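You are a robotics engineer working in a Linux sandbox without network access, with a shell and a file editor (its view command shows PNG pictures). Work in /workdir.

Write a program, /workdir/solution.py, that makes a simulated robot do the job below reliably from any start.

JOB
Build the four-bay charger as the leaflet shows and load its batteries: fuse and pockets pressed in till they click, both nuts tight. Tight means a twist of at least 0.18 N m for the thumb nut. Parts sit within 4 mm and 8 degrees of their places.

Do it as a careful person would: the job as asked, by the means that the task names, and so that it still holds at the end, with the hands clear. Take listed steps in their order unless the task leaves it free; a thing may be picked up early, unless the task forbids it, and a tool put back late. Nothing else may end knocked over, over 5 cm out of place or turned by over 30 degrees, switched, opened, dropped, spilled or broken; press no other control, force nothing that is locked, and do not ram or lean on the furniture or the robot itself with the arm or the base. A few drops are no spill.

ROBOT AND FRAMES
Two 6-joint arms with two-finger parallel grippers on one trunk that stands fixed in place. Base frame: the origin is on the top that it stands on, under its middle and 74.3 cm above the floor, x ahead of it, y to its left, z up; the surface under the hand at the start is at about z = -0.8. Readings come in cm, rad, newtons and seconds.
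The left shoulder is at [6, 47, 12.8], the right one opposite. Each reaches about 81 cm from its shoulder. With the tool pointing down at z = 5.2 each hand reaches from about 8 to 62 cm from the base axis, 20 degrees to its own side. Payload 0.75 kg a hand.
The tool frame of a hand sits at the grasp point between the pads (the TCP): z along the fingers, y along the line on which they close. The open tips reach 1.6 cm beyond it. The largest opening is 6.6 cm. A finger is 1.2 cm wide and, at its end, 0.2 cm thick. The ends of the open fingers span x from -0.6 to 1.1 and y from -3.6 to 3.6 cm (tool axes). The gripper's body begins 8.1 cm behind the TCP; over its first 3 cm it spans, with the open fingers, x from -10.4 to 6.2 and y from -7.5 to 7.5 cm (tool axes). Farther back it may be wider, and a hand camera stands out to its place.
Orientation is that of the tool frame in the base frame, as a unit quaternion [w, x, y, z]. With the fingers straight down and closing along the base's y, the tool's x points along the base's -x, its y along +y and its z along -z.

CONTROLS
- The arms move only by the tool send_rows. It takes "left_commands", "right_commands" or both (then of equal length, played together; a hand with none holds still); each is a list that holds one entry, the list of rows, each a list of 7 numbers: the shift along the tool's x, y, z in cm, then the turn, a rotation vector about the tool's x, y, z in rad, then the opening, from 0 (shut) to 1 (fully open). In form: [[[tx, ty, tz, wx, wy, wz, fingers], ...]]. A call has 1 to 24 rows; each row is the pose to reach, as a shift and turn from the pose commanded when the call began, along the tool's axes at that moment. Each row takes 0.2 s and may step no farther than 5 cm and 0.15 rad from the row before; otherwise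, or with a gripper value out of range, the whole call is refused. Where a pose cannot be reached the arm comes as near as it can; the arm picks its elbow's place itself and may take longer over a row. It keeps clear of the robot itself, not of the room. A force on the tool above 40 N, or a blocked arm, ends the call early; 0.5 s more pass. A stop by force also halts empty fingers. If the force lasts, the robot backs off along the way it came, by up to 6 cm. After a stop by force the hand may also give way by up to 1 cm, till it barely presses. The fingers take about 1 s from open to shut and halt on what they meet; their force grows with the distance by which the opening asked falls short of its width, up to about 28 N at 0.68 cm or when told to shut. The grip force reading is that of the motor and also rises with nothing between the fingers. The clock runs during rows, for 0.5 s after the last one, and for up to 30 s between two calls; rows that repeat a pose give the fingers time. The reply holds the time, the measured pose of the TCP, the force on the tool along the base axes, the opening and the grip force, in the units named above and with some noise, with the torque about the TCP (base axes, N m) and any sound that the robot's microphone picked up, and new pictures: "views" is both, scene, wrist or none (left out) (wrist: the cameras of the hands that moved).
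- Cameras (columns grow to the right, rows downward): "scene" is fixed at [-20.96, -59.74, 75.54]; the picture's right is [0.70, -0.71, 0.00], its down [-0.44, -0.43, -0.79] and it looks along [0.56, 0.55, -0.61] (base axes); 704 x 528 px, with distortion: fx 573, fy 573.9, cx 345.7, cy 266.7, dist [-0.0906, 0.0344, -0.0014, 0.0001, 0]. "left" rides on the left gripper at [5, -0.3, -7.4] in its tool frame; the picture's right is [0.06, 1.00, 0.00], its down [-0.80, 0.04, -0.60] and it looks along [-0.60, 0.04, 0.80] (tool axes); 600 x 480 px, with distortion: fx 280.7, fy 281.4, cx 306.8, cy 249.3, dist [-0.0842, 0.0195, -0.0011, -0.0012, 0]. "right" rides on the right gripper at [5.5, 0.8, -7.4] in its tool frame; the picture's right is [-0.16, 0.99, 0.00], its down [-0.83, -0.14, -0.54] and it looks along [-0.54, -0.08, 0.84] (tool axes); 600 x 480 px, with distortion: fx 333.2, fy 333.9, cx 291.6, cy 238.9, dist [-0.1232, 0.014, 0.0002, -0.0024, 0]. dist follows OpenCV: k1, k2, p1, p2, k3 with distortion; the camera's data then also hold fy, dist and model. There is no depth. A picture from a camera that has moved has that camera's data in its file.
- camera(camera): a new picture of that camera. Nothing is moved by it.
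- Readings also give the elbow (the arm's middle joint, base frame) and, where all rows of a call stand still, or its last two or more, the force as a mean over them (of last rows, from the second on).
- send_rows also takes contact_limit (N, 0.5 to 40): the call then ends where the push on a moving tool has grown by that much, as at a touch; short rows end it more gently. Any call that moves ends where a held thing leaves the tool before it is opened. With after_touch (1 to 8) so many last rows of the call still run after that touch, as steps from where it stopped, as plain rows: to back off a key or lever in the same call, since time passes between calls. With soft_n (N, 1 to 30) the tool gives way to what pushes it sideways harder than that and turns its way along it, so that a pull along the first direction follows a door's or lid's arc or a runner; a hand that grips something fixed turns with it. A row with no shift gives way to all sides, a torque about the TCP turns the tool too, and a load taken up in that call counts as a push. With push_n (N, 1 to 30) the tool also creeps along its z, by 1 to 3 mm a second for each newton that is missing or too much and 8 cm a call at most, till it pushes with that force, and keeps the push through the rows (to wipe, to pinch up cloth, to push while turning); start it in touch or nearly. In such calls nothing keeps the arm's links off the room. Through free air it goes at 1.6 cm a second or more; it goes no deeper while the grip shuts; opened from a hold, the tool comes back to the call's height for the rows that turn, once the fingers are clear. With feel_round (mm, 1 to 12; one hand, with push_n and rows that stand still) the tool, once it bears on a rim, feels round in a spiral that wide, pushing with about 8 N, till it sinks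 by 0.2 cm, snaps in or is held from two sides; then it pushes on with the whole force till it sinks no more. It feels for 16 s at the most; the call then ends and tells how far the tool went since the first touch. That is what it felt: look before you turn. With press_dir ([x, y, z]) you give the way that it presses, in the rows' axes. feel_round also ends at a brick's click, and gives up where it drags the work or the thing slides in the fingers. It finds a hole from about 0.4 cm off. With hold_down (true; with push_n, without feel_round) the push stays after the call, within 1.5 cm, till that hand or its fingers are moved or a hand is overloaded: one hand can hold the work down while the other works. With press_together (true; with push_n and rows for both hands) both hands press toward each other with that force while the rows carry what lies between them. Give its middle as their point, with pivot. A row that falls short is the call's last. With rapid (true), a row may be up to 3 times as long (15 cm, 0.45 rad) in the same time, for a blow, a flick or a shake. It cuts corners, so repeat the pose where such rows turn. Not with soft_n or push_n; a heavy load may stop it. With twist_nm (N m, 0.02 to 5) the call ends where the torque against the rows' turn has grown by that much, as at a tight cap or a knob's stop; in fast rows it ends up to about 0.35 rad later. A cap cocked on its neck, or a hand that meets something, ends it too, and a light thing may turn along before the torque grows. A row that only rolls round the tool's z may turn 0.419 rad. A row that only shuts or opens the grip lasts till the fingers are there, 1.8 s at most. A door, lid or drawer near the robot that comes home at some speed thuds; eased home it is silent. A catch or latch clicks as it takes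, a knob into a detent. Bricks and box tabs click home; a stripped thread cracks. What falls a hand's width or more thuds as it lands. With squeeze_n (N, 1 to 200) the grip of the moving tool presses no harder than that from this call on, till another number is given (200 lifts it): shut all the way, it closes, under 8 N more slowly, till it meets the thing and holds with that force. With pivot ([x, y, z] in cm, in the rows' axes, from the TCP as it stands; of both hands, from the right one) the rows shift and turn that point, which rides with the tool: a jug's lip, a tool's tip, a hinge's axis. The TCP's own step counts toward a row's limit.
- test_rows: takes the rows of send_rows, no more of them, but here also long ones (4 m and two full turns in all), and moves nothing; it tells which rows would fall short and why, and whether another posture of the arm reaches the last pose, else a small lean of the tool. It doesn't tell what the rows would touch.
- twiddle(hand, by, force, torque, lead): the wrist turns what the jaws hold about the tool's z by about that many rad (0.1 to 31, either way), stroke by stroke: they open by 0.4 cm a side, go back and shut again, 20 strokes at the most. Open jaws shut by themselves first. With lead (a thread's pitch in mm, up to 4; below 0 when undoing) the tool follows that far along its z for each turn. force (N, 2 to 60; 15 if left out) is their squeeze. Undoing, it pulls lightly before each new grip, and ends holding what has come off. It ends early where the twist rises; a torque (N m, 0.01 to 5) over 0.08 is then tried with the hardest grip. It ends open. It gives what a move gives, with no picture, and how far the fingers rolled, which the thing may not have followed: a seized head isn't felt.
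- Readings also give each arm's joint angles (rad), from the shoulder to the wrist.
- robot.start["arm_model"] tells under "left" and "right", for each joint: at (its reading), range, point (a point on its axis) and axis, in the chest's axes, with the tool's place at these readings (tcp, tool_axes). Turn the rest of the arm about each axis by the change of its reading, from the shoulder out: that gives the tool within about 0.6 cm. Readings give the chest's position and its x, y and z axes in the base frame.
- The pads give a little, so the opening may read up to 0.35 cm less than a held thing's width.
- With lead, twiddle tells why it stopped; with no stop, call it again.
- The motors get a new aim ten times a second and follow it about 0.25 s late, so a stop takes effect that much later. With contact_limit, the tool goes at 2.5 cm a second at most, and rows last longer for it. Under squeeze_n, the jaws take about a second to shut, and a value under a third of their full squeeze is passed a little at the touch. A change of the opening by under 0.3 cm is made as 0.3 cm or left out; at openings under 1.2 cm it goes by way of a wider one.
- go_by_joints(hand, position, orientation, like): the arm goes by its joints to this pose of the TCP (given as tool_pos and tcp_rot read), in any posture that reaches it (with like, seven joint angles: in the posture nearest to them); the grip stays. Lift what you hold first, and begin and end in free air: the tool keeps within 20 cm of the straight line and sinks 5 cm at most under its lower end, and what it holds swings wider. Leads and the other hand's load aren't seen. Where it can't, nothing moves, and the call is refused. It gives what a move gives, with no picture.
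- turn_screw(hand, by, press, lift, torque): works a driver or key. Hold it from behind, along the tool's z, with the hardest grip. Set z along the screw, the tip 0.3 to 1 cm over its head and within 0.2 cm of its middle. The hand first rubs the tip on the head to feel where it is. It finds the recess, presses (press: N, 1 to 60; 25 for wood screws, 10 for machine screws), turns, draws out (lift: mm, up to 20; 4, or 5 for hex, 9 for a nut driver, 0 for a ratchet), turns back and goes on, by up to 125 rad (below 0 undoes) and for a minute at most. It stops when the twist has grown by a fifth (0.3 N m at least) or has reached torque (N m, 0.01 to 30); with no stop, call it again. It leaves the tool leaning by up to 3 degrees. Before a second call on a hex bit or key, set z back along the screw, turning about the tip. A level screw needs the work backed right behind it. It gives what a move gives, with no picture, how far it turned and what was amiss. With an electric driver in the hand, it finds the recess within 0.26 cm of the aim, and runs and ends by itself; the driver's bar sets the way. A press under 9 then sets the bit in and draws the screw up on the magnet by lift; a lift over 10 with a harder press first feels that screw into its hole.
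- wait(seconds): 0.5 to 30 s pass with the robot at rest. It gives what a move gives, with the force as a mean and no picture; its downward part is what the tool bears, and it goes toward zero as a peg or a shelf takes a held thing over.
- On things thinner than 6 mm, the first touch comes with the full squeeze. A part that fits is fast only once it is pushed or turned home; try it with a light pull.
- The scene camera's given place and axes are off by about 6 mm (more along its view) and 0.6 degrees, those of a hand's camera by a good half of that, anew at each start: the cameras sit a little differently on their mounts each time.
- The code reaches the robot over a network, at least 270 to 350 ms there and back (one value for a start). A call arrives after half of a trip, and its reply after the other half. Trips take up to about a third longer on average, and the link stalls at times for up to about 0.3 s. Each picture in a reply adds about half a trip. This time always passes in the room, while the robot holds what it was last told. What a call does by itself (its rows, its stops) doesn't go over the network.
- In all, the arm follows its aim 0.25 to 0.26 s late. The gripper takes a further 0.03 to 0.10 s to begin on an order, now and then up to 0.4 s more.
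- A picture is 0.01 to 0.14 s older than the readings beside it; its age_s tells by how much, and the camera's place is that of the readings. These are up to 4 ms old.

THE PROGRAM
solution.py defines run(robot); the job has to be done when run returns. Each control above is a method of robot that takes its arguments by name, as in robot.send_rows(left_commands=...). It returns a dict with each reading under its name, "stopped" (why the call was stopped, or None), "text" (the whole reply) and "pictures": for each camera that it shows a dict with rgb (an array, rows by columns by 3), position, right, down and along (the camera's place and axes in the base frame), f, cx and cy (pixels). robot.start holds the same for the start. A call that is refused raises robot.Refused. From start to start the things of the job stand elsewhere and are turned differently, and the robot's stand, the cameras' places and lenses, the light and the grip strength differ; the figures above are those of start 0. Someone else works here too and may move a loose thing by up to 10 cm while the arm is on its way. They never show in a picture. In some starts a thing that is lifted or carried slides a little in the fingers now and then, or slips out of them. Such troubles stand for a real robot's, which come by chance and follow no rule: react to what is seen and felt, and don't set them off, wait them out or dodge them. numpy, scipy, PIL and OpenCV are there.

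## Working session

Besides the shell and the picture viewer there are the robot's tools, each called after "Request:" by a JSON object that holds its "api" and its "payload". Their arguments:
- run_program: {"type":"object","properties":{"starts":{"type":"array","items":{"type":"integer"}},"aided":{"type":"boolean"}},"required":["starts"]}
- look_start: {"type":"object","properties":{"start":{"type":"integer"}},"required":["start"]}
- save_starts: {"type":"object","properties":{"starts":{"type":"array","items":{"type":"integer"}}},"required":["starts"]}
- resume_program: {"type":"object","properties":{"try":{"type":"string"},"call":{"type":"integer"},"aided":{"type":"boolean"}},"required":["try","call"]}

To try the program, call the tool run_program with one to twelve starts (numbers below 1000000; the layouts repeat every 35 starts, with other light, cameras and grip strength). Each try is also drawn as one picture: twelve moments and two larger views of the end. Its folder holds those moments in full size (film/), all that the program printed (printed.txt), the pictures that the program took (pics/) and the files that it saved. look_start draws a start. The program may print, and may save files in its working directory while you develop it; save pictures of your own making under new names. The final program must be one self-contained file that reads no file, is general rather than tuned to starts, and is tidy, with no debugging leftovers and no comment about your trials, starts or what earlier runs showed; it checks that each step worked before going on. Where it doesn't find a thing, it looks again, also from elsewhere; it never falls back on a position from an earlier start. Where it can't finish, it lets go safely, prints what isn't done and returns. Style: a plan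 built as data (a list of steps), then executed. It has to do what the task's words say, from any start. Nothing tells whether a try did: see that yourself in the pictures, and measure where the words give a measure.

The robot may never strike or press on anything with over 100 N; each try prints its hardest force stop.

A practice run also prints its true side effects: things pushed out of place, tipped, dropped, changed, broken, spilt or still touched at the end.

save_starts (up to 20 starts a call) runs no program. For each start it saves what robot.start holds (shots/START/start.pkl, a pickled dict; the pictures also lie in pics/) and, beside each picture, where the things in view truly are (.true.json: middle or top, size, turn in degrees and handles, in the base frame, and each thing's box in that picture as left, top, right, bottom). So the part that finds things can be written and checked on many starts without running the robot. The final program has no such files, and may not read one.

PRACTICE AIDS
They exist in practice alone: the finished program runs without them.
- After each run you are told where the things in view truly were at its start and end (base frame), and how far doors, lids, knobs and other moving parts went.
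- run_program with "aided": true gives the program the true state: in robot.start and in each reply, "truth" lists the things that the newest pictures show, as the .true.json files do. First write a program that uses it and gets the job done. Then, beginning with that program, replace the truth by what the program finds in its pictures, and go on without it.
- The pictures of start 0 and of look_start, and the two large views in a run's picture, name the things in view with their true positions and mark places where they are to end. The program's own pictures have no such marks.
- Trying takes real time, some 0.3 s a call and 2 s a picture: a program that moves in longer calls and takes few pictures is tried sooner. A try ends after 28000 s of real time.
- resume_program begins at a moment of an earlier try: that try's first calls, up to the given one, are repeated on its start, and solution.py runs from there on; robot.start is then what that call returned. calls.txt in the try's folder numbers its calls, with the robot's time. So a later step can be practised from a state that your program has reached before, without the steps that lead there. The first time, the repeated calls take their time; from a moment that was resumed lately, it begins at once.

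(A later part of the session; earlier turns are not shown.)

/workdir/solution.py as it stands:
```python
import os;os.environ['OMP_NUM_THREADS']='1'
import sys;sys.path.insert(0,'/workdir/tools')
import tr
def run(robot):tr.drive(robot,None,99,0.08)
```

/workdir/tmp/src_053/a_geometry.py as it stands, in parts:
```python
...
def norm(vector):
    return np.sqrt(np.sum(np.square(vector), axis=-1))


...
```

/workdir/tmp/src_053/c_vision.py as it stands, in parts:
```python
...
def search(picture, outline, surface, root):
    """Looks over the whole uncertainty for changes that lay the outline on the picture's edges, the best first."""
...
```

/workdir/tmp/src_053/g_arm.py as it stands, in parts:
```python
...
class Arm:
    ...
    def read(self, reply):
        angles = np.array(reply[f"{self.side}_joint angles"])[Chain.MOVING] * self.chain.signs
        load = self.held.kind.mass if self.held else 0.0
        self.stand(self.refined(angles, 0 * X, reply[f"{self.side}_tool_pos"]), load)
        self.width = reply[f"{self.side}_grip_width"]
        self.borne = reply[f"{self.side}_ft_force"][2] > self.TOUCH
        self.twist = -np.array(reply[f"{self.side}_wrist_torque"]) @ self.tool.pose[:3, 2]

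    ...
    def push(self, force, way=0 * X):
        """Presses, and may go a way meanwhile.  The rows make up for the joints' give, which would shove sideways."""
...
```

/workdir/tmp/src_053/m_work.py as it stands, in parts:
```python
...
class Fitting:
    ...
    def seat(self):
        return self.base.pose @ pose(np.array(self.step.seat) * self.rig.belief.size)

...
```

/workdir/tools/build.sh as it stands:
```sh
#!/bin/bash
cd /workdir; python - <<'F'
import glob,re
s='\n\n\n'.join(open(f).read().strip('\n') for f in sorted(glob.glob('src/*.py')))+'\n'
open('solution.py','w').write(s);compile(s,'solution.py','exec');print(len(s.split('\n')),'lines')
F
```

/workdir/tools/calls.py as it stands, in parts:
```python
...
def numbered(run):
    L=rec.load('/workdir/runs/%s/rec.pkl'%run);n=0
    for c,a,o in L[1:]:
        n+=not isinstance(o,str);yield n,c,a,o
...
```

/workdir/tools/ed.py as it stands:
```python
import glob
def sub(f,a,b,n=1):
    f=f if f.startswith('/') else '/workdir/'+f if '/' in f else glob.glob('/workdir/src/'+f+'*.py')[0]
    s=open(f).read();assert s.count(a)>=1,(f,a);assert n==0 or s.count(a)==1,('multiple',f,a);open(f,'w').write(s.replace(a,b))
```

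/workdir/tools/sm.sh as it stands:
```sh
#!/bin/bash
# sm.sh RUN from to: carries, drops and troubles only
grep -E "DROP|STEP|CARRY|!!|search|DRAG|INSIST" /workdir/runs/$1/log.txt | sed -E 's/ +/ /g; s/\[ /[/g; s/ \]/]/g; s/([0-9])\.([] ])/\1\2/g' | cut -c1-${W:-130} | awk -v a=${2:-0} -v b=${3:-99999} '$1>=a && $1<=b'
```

```bash
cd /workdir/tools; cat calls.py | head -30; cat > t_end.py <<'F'
"""last true pose of each part relative to the chassis, from a run's record"""
from calls import *
import sys
def check(run):
    last={};C=None;rows={}
    for n,m,a,o in numbered(run):
        if isinstance(o,str):continue
        T=o.get('truth') or []
        for t in T:
            if t['name']=='charger chassis':C=t
        if not any(t['name']=='charger chassis' for t in T):continue
        y=np.radians(C['yaw']);R=np.array([[np.cos(y),np.sin(y)],[-np.sin(y),np.cos(y)]])
        for t in T:
            d=np.array(t['centre'])-C['centre'];p=R@d[:2]
            if abs(p[0])<11 and abs(p[1])<8.5 and t is not C:
                key=(t['name'],)+tuple(np.round(p/2.4).astype(int)*(t['name'] in('circuit card','thumb nut','battery pocket','training pack')))
                rows[key]=(n,p.round(1),round(t['foot_top_z'][0]-C['foot_top_z'][0],1),int((t['yaw']-C['yaw']+180)%360-180),t.get('tilt',0))
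    return rows
if __name__=='__main__':
  for run in sys.argv[1:]:
    print(run)
    for k,v in sorted(check(run).items()):print('  ',k[0],*v)
F
OMP_NUM_THREADS=1 python3 t_end.py 053_start116 053_start117 | grep -E "053|nut"
```

```text
"""python calls.py RUN from to : readings of recorded calls"""
from x import *
import rec
def numbered(run):
    L=rec.load('/workdir/runs/%s/rec.pkl'%run);n=0
    for c,a,o in L[1:]:
        n+=not isinstance(o,str);yield n,c,a,o
if __name__=='__main__':
  for n,c,a,o in numbered(sys.argv[1]):
    if int(sys.argv[2])<=n<=int(sys.argv[3]):
        if isinstance(o,str):print(n,c,'REFUSED',o);continue
        s=a.get('hand') or a.get('camera') or ('left' if 'left_commands' in a else 'right');R=a.get(s+'_commands',[[]])[0]
        print(n,c,s,len(R),np.round(R[-1],2) if R else '',{k:v for k,v in a.items() if k in('push_n','feel_round','twist_nm')} or '',*[o.get(s+k,'') for k in('_tool_pos','_ft_force','_grip_width','_grasp_force')],extra(o)[:300] if c!='camera' else '')
053_start116
   thumb nut 1157 [-8.4  0.1] 5.7 -168 0
   thumb nut 708 [-8.3  0. ] 5.7 -168 0
   thumb nut 465 [-2.1 -6.9] 9.0 177 0
   thumb nut 1157 [ 8.3 -0. ] 5.7 -119 0
   thumb nut 708 [ 8.4 -0.1] 5.8 -77 0
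   thumb nut 615 [10.9  0.8] 12.9 3 6
053_start117
   thumb nut 1615 [-8.7 -0. ] 6.0 108 0
   thumb nut 1615 [ 8.7 -0.1] 6.0 104 0
```

```bash
cd /workdir/tools && cat > t_end.py <<'F'
"""worst true offset of the inner parts from their seats (last sighting after their step), per run"""
from calls import *
import sys
NAMES={'card':'circuit card','fan':'cooling fan','supply':'power supply'}
def check(run):
    log=open('/workdir/runs/%s/log.txt'%run).read()
    size=float(re.search(r'size (\S+)',log)[1]);ends={int(k)-1:int(n) for n,k in re.findall(r'(\d+) STEP (\d+)',log)}
    rows={}
    for n,m,a,o in numbered(run):
        T=[] if isinstance(o,str) else o.get('truth') or []
        for C in [t for t in T if t['name']=='charger chassis']:
            y=np.radians(C['yaw']);R=np.array([[np.cos(y),np.sin(y)],[-np.sin(y),np.cos(y)]])
            for i,s in enumerate(PLAN[:8]):
                for t in T:
                    if n>ends[i]-3 and t['name']==NAMES.get(s.kind.name,s.kind.name):
                        e=R@(np.array(t['centre'])-C['centre'])[:2]-np.array(s.seat[:2])*size
                        if norm(e)<1:rows[i]=(n,round(10*norm(e)),round(10*(t['foot_top_z'][0]-C['foot_top_z'][0]-PLATE*size)),0 if s.kind.round else int((t['yaw']-C['yaw']+90)%180-90),int(t.get('tilt',0)))
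    return rows,ends[7]
for run in sys.argv[1:]:
    rows,e=check(run);print(run,e,' '.join('%d:%d,%d,%d,%d'%rows[i] if i in rows else '--' for i in range(8)))
F
OMP_NUM_THREADS=1 python3 t_end.py $(ls ../runs | grep -E '^05[23]')
```

```text
052_start105 518 1388:1,-1,0,0 1388:0,-1,0,0 1388:1,-1,0,0 1388:1,-1,0,0 1388:1,-1,0,0 1388:1,-1,0,0 1388:1,-1,0,0 1388:0,-1,0,0
052_start106 404 1239:1,0,0,0 1239:1,0,0,0 1239:0,0,0,0 1239:0,0,0,0 1239:1,0,0,0 1239:1,0,0,0 1239:0,0,0,0 1239:1,0,0,0
053_start107 440 1164:0,0,0,0 1164:0,0,0,0 1164:1,0,0,0 1164:1,0,0,0 1164:0,0,0,0 1164:1,0,0,0 1164:0,0,1,0 1164:1,0,1,0
053_start109 478 1320:1,-1,0,0 1320:1,-1,0,0 1152:0,-1,0,0 1320:1,-1,0,0 1320:0,-1,0,0 1320:1,-1,0,0 1320:1,-1,0,0 1320:0,0,1,0
053_start110 392 1203:0,-1,0,0 1203:1,-1,0,0 1203:0,-1,0,0 1203:1,-1,0,0 1203:1,-1,0,0 1203:1,-1,0,0 979:1,-1,0,0 1203:1,-1,0,0
053_start111 441 1103:1,-1,1,0 1103:1,-1,0,0 1103:0,-1,1,0 1103:1,-1,1,0 1103:1,-1,0,0 1103:1,-1,0,0 1103:1,-1,0,0 1103:0,-1,0,0
053_start112 385 1245:1,-1,0,0 1245:1,-1,0,0 1245:1,-1,0,0 1245:1,-1,0,0 1245:1,-1,0,0 1245:0,-1,0,0 1245:1,-1,0,0 1245:1,-1,1,0
053_start113 416 1186:0,-1,0,0 1186:0,-1,0,0 1186:0,-1,0,0 1186:1,-1,0,0 1186:0,-1,0,0 1186:1,-1,0,0 1186:0,-1,1,0 1186:1,-1,1,0
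053_start114 557 1074:1,-1,0,0 1195:1,-1,0,0 1347:0,-1,0,0 1347:1,-1,0,0 1347:0,-1,0,0 1347:1,-1,0,0 1347:1,-1,0,0 1347:0,-1,0,1
053_start115 506 971:1,-1,0,0 1364:1,-1,0,0 1364:2,-1,0,0 1364:0,-1,0,0 1364:1,-1,0,0 1364:1,-1,0,0 1035:1,-1,0,0 1364:0,1,0,0
053_start116 413 1157:1,-2,0,0 1157:1,-2,0,0 1157:0,-2,0,0 1157:0,-2,-1,0 1157:0,-2,-1,0 1157:1,-2,0,0 1157:1,-2,-1,0 961:1,-2,0,0
053_start117 790 1615:0,-1,0,0 1615:1,-1,0,0 1615:1,-1,0,0 1615:1,-1,0,0 1615:0,-1,1,0 1615:1,-1,0,0 1615:1,-1,0,0 1615:0,-1,-1,0
053_start118 411 1221:0,-1,0,0 1221:1,-1,0,0 1221:1,-1,0,0 1221:1,-1,0,0 1221:1,-1,0,0 1221:0,-1,0,0 1221:1,-1,0,0 1221:0,-1,0,0
053_start119 442 1213:1,-1,-1,0 1213:1,-1,0,0 1213:1,-1,-1,0 1213:2,-1,0,0 1213:1,-1,0,0 1213:0,-1,0,0 1213:1,-1,0,0 1213:1,0,-1,0
```

```bash
cd /workdir/tools && for r in 053_start115 053_start109; do sed -n '/STEP 7/,/STEP 8/p' ../runs/$r/log.txt | grep -vE "sight|settle" | tail -9 | cut -c1-170; done; cat > /tmp/t.py <<'F'
from calls import *
for run in sorted(os.listdir('/workdir/runs')):
    if run[:3] not in('050','052','053'):continue
    last=None
    for n,m,a,o in numbered(run):
        T=[] if isinstance(o,str) else o.get('truth') or []
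        g=lambda k:[t for t in T if t['name']==k]
        if g('fuse') and g('power supply') and g('charger chassis'):last=(n,g('fuse')[0]['foot_top_z'],g('power supply')[0]['foot_top_z'][0],g('charger chassis')[0]['foot_top_z'][0])
    print(run,last)
F
OMP_NUM_THREADS=1 python3 - < /tmp/t.py
```

```text
 481   grasp [ 0.7 -0.  -0.1 -0.   0.2 -0. ] w0.83
 497    dip 1.22 [-0.4 -0.5  9.6 -0.1 -0.4  0.3] F[-1 -3  4] w0.83
 499   insert [ 0.   0.4  9.5  0.7 -0.6 -0.1] F[-1 -3  4] w0.83
 500    >> send_rows heard: snap
 501    push 12 {} [ 0.4  0.5  2.4  0.8 -0.8 -0.2] F[0 1 2] w0.83
 501   press [ 0.4  0.5  2.4  0.8 -0.8 -0.2] F[0 1 2] w0.83
 501   release [ 0.4  0.5  2.4  0.8 -0.8 -0.2] F[0 1 2] w0.83
 506   check [-0.  0. -0.  0.  0. -0.] F[ 1  0 -3] w2.13
 506 STEP 8
 467    dip 0.35 0.08 [ 0.6 -0.6  8.6 -0.1 -0.   0. ] F[-2 -4  3] w2.76
 469   insert [-0.  -0.3  8.2 -0.1 -0.3  0. ] F[-2 -4  3] w2.76
 471    push 10 {} [ 0.7 -0.5  5.7 -0.1 -0.4 -0. ] F[1 2 3] w2.76
 472    >> send_rows heard: snap
 473    push 19 {} [ 0.7 -0.5  1.6 -0.2 -0.6  0. ] F[0 1 1] w2.76
 473   press [ 0.7 -0.5  1.6 -0.2 -0.6  0. ] F[0 1 1] w2.76
 473   release [ 0.7 -0.5  1.6 -0.2 -0.6  0. ] F[0 1 1] w2.76
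 478   check [-0. -0. -0.  0.  0. -0.] F[ 1  0 -4] w4.85
 478 STEP 8
050_start108 (1436, [0.5, 4.2], 0.5, -0.3)
050_start75 (977, [0.3, 3.6], 0.3, -0.5)
050_start77 (1205, [0.2, 3.4], 0.1, -0.6)
050_start81 (1672, [0.7, 3.9], 0.7, 0.0)
050_start82 (1232, [0.7, 4.0], 0.7, -0.1)
050_start83 (1282, [0.1, 3.5], 0.0, -0.8)
050_start84 (1235, [0.5, 4.1], 0.5, -0.3)
050_start85 (2047, [0.7, 3.9], 0.7, -0.1)
050_start86 (1243, [0.4, 3.9], 0.4, -0.4)
050_start87 (1443, [0.5, 3.7], 0.5, -0.2)
050_start88 (1532, [0.6, 4.1], 0.6, -0.2)
050_start89 (1134, [-0.1, 3.5], -0.1, -1.0)
052_start105 (1388, [0.0, 3.4], 0.0, -0.8)
052_start106 (1239, [0.3, 3.9], 0.3, -0.6)
053_start107 (1164, [0.6, 3.8], 0.6, -0.2)
053_start109 (1320, [0.0, 3.4], -0.1, -0.9)
053_start110 (1203, [0.3, 3.6], 0.3, -0.5)
053_start111 (1103, [0.0, 3.3], 0.0, -0.8)
053_start112 (1245, [0.1, 3.3], 0.1, -0.6)
053_start113 (1186, [-0.2, 3.0], -0.2, -1.0)
053_start114 (1347, [0.2, 3.5], 0.2, -0.6)
053_start115 (1364, [1.0, 4.5], 0.8, 0.0)
053_start116 (961, [0.7, 3.9], 0.7, 0.0)
053_start117 (1615, [0.7, 4.0], 0.7, -0.1)
053_start118 (1221, [0.0, 3.4], 0.0, -0.8)
053_start119 (1213, [0.6, 4.1], 0.5, -0.3)
```

```bash
cd /workdir/runs && for r in 050_* 052_* 053_*; do echo -n "$r: "; grep -A1 "heard: snap" $r/log.txt | grep push | sed -E 's/.*push ([0-9]+) \{\} \[ *([^ ]+) +([^ ]+) +([^ ]+) .*/\1N:\4/' | tr '\n' ' '; echo; done
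```

```text
050_start108: 30N:0. 19N:0.6 19N:0.7 30N:-0.1 19N:0.7 
050_start75: 30N:-0.3 
050_start77: 19N:1. 30N:-0.6 12N:0.7 12N:0.9 19N:1.5 
050_start81: 30N:0. 30N:-0.9 12N:0.5 30N:1. 19N:1. 
050_start82: 19N:0.2 19N:-0.9 12N:0.4 12N:1.9 12N:0.5 
050_start83: 12N:1.5 30N:1.4 12N:0.6 19N:-0.5 19N:0.5 
050_start84: 19N:0.6 10N:1.7 19N:1.3 12N:0.4 30N:-0.3 
050_start85: 19N:0.5 12N:1.7 19N:0.5 19N:1.8 19N:0.4 
050_start86: 19N:0.7 30N:0.6 30N:0.2 19N:1.3 30N:-0.5 
050_start87: 30N:0. 30N:0.9 12N:0.5 19N:-0.1 19N:-0.2 
050_start88: 19N:0.1 30N:0.8 19N:0.5 12N:1.3 30N:-1.1 
050_start89: 19N:1.3 12N:-0.4 19N:0.9 12N:1.1 19N:0.8 
052_start105: 19N:-0. 12N:1. 12N:1.4 19N:1.2 12N:0.4 
052_start106: 19N:0.5 19N:1. 12N:0.9 19N:0.4 19N:-0.1 
053_start107: 19N:0.5 19N:0.1 19N:1. 12N:1.1 30N:1.4 
053_start109: 19N:1.6 19N:0.7 30N:1.3 19N:1.1 30N:1.4 
053_start110: 19N:0.7 12N:0. 30N:-0.3 19N:0.2 10N:1.1 
053_start111: 19N:0.7 12N:1.3 12N:-0.6 19N:0.4 12N:0.8 
053_start112: 19N:0.3 30N:0.8 12N:0.9 19N:0.3 19N:-0.7 
053_start113: 30N:0.1 19N:1. 19N:0.3 19N:-0.2 19N:-0. 
053_start114: 19N:0.6 30N:0.5 12N:0.8 19N:1. 19N:1.4 
053_start115: 12N:2.4 19N:0.7 19N:0.6 19N:0.9 19N:0.3 
053_start116: 30N:-0. 19N:0.5 19N:0.8 30N:1. 12N:1.7 
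053_start117: 30N:0.4 19N:1.2 30N:-0.6 30N:-0.2 19N:-0.4 
053_start118: 19N:0.1 30N:1.1 19N:1.5 19N:0.2 19N:-0.3 
053_start119: 19N:1.5 30N:-0.6 12N:0.8 30N:0.4 19N:0.3 
```

```bash
cd /workdir/runs && cat 04[4-9]_*/log.txt 05*/log.txt | grep -o "heard: .*" | sort | uniq -c; cd ../tools; cat > /tmp/t.py <<'F'
from ed import sub
sub('m_','''with upright fingers, on till it clicks."""''','''with upright fingers, on till it clicks.  The click may come just short of home."""''')
sub('m_','''            self.thing.fast = self.rig.clicks > self.clicks
            if self.thing.fast:
                break
''','''            self.thing.fast = self.rig.clicks > self.clicks
            if self.thing.fast:
                break
        if self.thing.fast and self.height > 0.08:
            self.arm.push(12)
''')
F
python3 - < /tmp/t.py; grep -n -A14 "def press" ../src/m_work.py;  awk 'length>120{print FILENAME":"FNR": "length}' ../src/*.py; for r in 107 119 114; do ./sm.sh 053_start$r | grep -B2 -A3 -E "came down|not to be found"; done
```

```text
    224 heard: snap
     16 heard: thud
302:    def press(self):
303-        """Pushes the thing in lightly; with upright fingers, on till it clicks.  The click may come just short of home."""
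304-        for force in (10, 19, 30) if self.upright else (12,):
305-            self.arm.push(force)
306-            self.thing.fast = self.rig.clicks > self.clicks
307-            if self.thing.fast:
308-                break
309-        if self.thing.fast and self.height > 0.08:
310-            self.arm.push(12)
311-
312-    def point_at(self, tool):
313-        self.arm.set_opening(0)
314-        self.arm.glide(tool, 0.5)
315-        self.arm.settle(self.arm.angles_for(tool), PINCH, 0.08)
316-
../src/m_work.py:303: 123
 161 STEP 2
 161 CARRY card right final from [48 -0] tilt 16 15 w0.76 cost 4.4
 167 !! The card: the fingers came down on something.
 168 CARRY card right final from [48 -0] tilt 23 22 w0.76 cost 4.6
 208 STEP 3
 208 CARRY card right final from [47 3] tilt 24 22 w0.76 cost 4.8
 130 STEP 1
 130 CARRY card right final from [43 -3] tilt 8 7 w0.84 cost 4.4
 160 !! The card: it came down on the rim.
 183 CARRY card right final from [33 -44] tilt 20 8 w0.72 cost 6.6
 207 STEP 2
 207 CARRY card left final from [41 3] tilt 8 8 w0.84 cost 3.6
 591 CARRY nut right final from [1 -21] tilt 1 0 w2.21 cost 3.7
 745 STEP 10
 745 !! The nut: it is not to be found.
 801 search 0.64 [3 -33 0] [-0 0 1] T[-1 2 0] t0 | 0.35 [19 13 1] [-0.9 -0.5 0] 
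 804 CARRY nut right via [11 -28] from [3 -33] tilt 15 15 w2.21 cost 7.5
 822 CARRY nut right final from [11 -28] tilt 0 0 w2.21 cost 3.6
```

```bash
cd /workdir/tools; cat > /tmp/t.py <<'F'
from ed import sub
sub('m_','''with upright fingers, on till it clicks.  The click may come just short of home."""''','''with upright fingers, on till it clicks; after the click, right home."""''')
F
python3 - < /tmp/t.py; ./build.sh; cd ..; grep -nE '#|"""' solution.py | grep -v -- '-----' | grep -iE '\b(trial|tries|start|starts|run|runs|earlier|debug|todo|showed|measured|practice|truth)\b'; grep -nE 'open\(|pickle|import os|imwrite|truth|np\.(load|save)' solution.py; grep -c print solution.py; awk 'length>120' solution.py | wc -l; cat src/b_models.py
```

```text
3086 lines
860:        """Starts afresh from a pose in the base frame."""
8
0
TABLE, METAL, BLACK, SLATE, GREY = (165, 165, 165), (190, 190, 182), (52, 54, 52), (79, 86, 92), (88, 90, 96)
GREEN, IVORY, ORANGE, BLUE, STEEL = (55, 95, 55), (185, 180, 155), (218, 126, 50), (68, 96, 147), (222, 218, 210)
TEAL, YELLOW, WHITE, LABEL, DULL = (60, 150, 145), (188, 168, 75), (205, 200, 196), (175, 175, 165), (140, 138, 135)

PLATE, RACK_FLOOR, COVER_TOP, POCKET_FOOT, POCKET_FLOOR = 0.9, 0.6, 5.3, 0.95, 1.26
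CARD_SEATS = [(-6.0 + 3.2 * k, -3.5) for k in range(4)]
FUSE_SEAT, SUPPLY_SEAT, FAN_SEAT, CAPACITOR_SEAT = (6.8, -3.5), (-2.8, 3.7), (4.0, 3.7), (6.9, 4.0)
STUDS = [(-8.8, 0.0), (8.8, 0.0)]
POSTS = list(itertools.product((-9.6, 9.6), (-6.6, 6.6)))
BAYS = list(itertools.product((-4.1, 4.1), (4.7, -4.7)))
SLOTS = (-1.5, -0.5, 0.5, 1.5)
NUT_SCALLOPS, NUT_RIMS = 16, (0.31, 1.6)


def chassis_solids():
    solids = [box(0, 0, 21, 15, (0.5, PLATE), METAL), box(0, 0, 18, 12, (0, 0.5), METAL, False)]
    for seat in CARD_SEATS:
        solids += frame(*seat, 0.85, 4.74, 0.2, (PLATE, PLATE + 0.97), BLACK)
    solids += frame(*FUSE_SEAT, 0.42, 2.26, 0.35, (PLATE, PLATE + 1.17), BLACK)
    solids.append(box(*FUSE_SEAT, 0.5, 2.3, (PLATE, PLATE + 0.02), BLACK, False))
    solids += frame(*SUPPLY_SEAT, 8.56, 4.16, 0.2, (PLATE, PLATE + 0.76), BLACK)
    solids += frame(*FAN_SEAT, 1.35, 4.15, 0.2, (PLATE, PLATE + 0.96), BLACK)
    solids += ring(*CAPACITOR_SEAT, 2.18, 2.69, (PLATE, PLATE + 0.89), BLACK)
    solids += [rod(*stud, 1.0, (PLATE, 5.9), METAL) for stud in STUDS]
    return solids + [box(*post, 1.0, 1.0, (PLATE, PLATE + 0.68), METAL) for post in POSTS]


def chassis_bulk():
    """Boxes as (x, y, length, width, bottom, top)."""
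    return ([(0, 0, 21, 15, 0, PLATE), (*FUSE_SEAT, 1.15, 3.0, 0, 2.1), (*SUPPLY_SEAT, 9.0, 4.6, 0, 1.7),
             (*FAN_SEAT, 1.8, 4.6, 0, 1.9), (*CAPACITOR_SEAT, 2.6, 2.6, 0, 1.8)]
            + [(*seat, 1.25, 5.15, 0, 1.9) for seat in CARD_SEATS] + [(*post, 1, 1, 0, 2.1) for post in POSTS]
            + [(*stud, 0.9, 0.9, 0, 5.9) for stud in STUDS])


def cover_solids():
    top = (COVER_TOP - 0.03, COVER_TOP)
    solids = frame(0, 0, 20.4, 14.4, 0.3, (0, COVER_TOP), SLATE)
    solids += [block((-10.5, 10.5), ys, top, SLATE) for ys in ((-7.5, -5.63), (-3.77, 3.77), (5.63, 7.5))]
    solids += [block(xs, (-7.5, 7.5), top, SLATE) for xs in ((-10.5, -7.15), (-1.05, 1.05), (7.15, 10.5))]
    solids += [rod(*stud, 0.84, (COVER_TOP - 0.02, COVER_TOP + 0.005), BLACK) for stud in STUDS]
    return solids + [loft([(7.82, 1.23, COVER_TOP), (7.82, 1.23, 7.54), (7.5, 0.9, 7.7)], BLACK),
                     box(0, 0, 20.4, 14.4, (0, 0.01), SLATE, False)]


def card_solids():
    return [box(0, 0, 0.7, 4.6, (0, 1.15), IVORY), box(0, 0, 0.16, 4.6, (1.15, 4.0), GREEN),
            box(0, 0, 0.8, 2.2, (2.07, 3.8), BLACK)]


def supply_solids():
    holes = [box(0.7 * i, 0.8 * j - 1.2, 0.34, 0.34, (3.3, 3.405), GREY) for i in range(-5, 6) for j in range(4)]
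    return [box(0, 0, 8.4, 4.0, (0, 3.4), STEEL), box(0, 0, 4.0, 4.002, (1.1, 2.6), YELLOW)] + holes


def fan_solids():
    return [box(0, 0, 1.2, 4.0, (0, 4.0), BLACK)]


def capacitor_solids():
    return [rod(0, 0, 2.0, (0, 3.44), BLUE), rod(0, 0, 1.55, (3.0, 3.5), WHITE)]


def fuse_solids():
    return [box(0, 0, 0.26, 2.1, (0, 1.18), METAL), box(0, 0, 0.84, 2.9, (1.18, 3.38), ORANGE)]


def nut_solids(bore):
    return [rod(0, 0, 2.33, NUT_RIMS, WHITE), rod(0, 0, 1.48, (0, NUT_RIMS[0]), WHITE),
            rod(0, 0, 0.63, (-0.005, 1.605), bore)]


def pocket_solids():
    return ([loft([(5.62, 1.34, 0), (6.02, 1.74, 0.2), (6.02, 1.74, 0.82)], BLACK),
             box(0, 0, 6.74, 2.27, (0.82, POCKET_FLOOR), BLACK, False)]
            + frame(0, 0, 6.12, 1.65, 0.31, (0.82, 3.43), BLACK))


def pack_solids():
    return [loft([(5.9, 1.46, 0), (5.9, 1.46, 7.2), (5.5, 1.06, 7.43)], BLACK, 0.44),
            loft([(5.902, 1.462, 6.42), (5.902, 1.462, 7.17)], TEAL, 0.44),
            block((-2.06, 2.06), (-0.731, 0), (1.8, 6.2), LABEL)]


def rack_solids(length, width, pitch, slot, wall, height, slots=4):
    return [box(0, 0, length, width, (0, RACK_FLOOR), GREY)] + [
        piece for k in range(slots)
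        for piece in frame(pitch * (k - (slots - 1) / 2), 0, *slot, wall, (RACK_FLOOR, height), GREY)]


def pack_rack_solids(filled):
    return rack_solids(17.43, 7.69, 4.6, (1.72, 6.16), 0.35, 2.2) + [
        solid.moved(pose((4.6 * slot, 0, RACK_FLOOR), rot(QUARTER * Z)))
        for slot in filled for solid in pack_solids()[:2]]


class Kind:
    """A sort of thing: its looks, the boxes that bound it, and the turns that leave it the same."""

    def __init__(self, name, solids, bulk=None, twins=2, mass=0.02, look=None):
        self.name, self.model, self.mass = name, Model(solids), mass
        self.look = Model(look) if look else self.model    # as it is to be expected from afar
        extent = self.model.high - self.model.low
        x, y, length, width, bottom, top = np.array(bulk or [(0, 0, *extent[:2], 0, extent[2])], float).T
        self.middles = np.stack([x, y, (bottom + top) / 2], 1)
        self.halves = np.stack([length, width, top - bottom], 1) / 2
        self.round = twins > 4
        self.twins = [turned(Z * 2 * math.pi * k / twins) for k in range(twins)]
        steps = [np.linspace(-1, 1, int(min(side / 0.8, 7)) + 2) for side in extent]
        grid = np.array(list(itertools.product(*steps)))
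        self.shell = self.model.middle + grid[np.abs(grid).max(1) == 1] * extent / 2


CHASSIS = Kind("chassis", chassis_solids(), chassis_bulk(), twins=1)
COVER = Kind("cover", cover_solids(), [(0, 0, 21, 15, 0, COVER_TOP), (0, 0, 7.8, 1.2, 0, 7.7)], mass=0.2)
STUD = Kind("stud", [cone(0, 0, [(0.59, -0.3), (0.59, 1.05), (0.47, 1.3)], WHITE)], [(0, 0, 0.5, 0.5, 0, 1.3)], 12)
CARD = Kind("card", card_solids(), [(0, 0, 0.7, 4.6, 0, 1.2), (0, 0, 0.4, 4.6, 0, 4), (0, 0, 0.8, 2.2, 0, 3.8)])
SUPPLY = Kind("power supply", supply_solids(), mass=0.1)
FAN = Kind("fan", fan_solids())
CAPACITOR = Kind("capacitor", capacitor_solids(), twins=12)
FUSE = Kind("fuse", fuse_solids(), [(0, 0, 0.4, 2.2, 0, 1.2), (0, 0, 0.9, 2.9, 1.2, 3.4)])
NUT = Kind("nut", nut_solids(DULL), twins=12, look=nut_solids(BLACK))
POCKET = Kind("pocket", pocket_solids())
PACK = Kind("pack", pack_solids(), twins=1, mass=0.08)
CARD_RACK = Kind("card rack", rack_solids(13.6, 6.32, 3.6, (0.7, 4.6), 0.45, 1.6),
                 [(0, 0, 13.6, 6.32, 0, RACK_FLOOR)] + [(3.6 * slot, 0, 1.76, 5.66, 0, 1.6) for slot in SLOTS])
PACK_RACK = Kind("pack rack", pack_rack_solids(()), look=pack_rack_solids(SLOTS))
HOLDER = Kind("fuse holder", rack_solids(2.4, 3.9, 0, (0.5, 2.3), 0.4, 1.6, slots=1))

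FULL_OPENING = 6.6
FINGER_TIP = 1.65
FINGER_OUTLINE = [(-0.21, 0, FINGER_TIP), (0.78, 0, FINGER_TIP), (-0.21, 0.16, FINGER_TIP), (0.78, 0.16, FINGER_TIP),
                  (3.0, 0.6, -5), (-2.6, 0.67, -5), (2.2, 3.1, -5), (-2.6, 3.1, -5), (-2.6, 0.8, -8), (-2.6, 3, -8)]
FINGERS = {side: Model([Solid(np.array(FINGER_OUTLINE) * (1, side, 1), BLACK, False)]) for side in (-1, 1)}


def finger_balls():
    """Balls (x, y, z, radius) that fill the finger on the tool's +y side when the grip is shut."""
    balls = []
    for back in (0.1, 0.5, 1.0, 1.7, 2.6, 3.7, 5.1, 6.7, 8.4):
        radius = min(0.08 + 0.175 * back, 1.25)
        first, last = max(-0.21 - 0.36 * back, -2.4), min(0.78 + 0.29 * back, 2.9)
        balls += [(x, 0.1 * back + radius, FINGER_TIP - back, radius)
                  for x in np.linspace(first + 0.7 * radius, last - 0.7 * radius, 3)]
    return np.array(balls)


FINGER_BALLS = finger_balls()
PALM_BALLS = np.array([(0, y, -8.7, 2.2) for y in (-5.7, -2.9, 0, 2.9, 5.7)]
                      + [(-1.5, 0, -11.2, 3.3), (-5.5, 0, -11.5, 2.6), (-8.2, -1, -11.9, 2.8), (-8.2, 1, -11.9, 2.8),
                         (3.3, 0, -9.0, 1.8)])
# The robot's own feet as boxes (x, y, length, width, bottom, top): about a shoulder, and about the trunk.
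ARM_FOOT = [(-5.0, 0, 30.6, 20.6, -1, 1.0), (0, 0, 14, 14, 0, 9), (0, 0, 10, 10, 0, 15), (-12, 0, 14, 11, 0, 6)]
TRUNK = [(0, 0, 10, 7, -1, 4), (0, 0, 7, 10, -1, 4), (-1, 0, 8, 7, 0, 13), (-8, 0, 14, 6, 0, 30),
         (-20, 0, 26, 14, 0, 90)]
```

```bash
cd /workdir; grep -n -A1 '^# -----' solution.py | grep -vE -- '-----|^--$' | grep '#'
```

```text
22-# Poses (4 x 4 matrices; lengths in cm, angles in rad)
93-# Solid models
366-# Fitting a model to a picture
668-# Arm kinematics
752-# What is known of the arms and the parts: one Kalman filter over a tree of frames
901-# Keeping clear of things
997-# Moving an arm
1414-# Choosing where to look from
1506-# Finding things in a set of views
1752-# Finding a thing that has fallen and may lie in any way
1867-# The things on the bench
2156-# Choosing grips, and places to set a thing down for a new grip
2395-# Looking round the bench
2531-# The plan, and fitting one part
3051-# Carrying out the plan
```

```bash
cd /workdir/tools; cat > /tmp/t.py <<'F'
from ed import sub
sub('b_','TABLE, METAL, BLACK, SLATE, GREY =','''# --------------------------------------------------------------------------
# The shapes of the kit, for size 1, and of the robot's hands and feet
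# --------------------------------------------------------------------------

TABLE, METAL, BLACK, SLATE, GREY =''')
F
python3 - < /tmp/t.py; ./build.sh; python3 unused.py; cd ..; (cd /tmp && OMP_NUM_THREADS=1 python3 -c "import runpy;print(len(runpy.run_path('/workdir/solution.py')['PLAN']))"); cp solution.py tmp/solution_054.py; cp -r src tmp/src_054
```

```text
3090 lines
def lower
def screw
19
```

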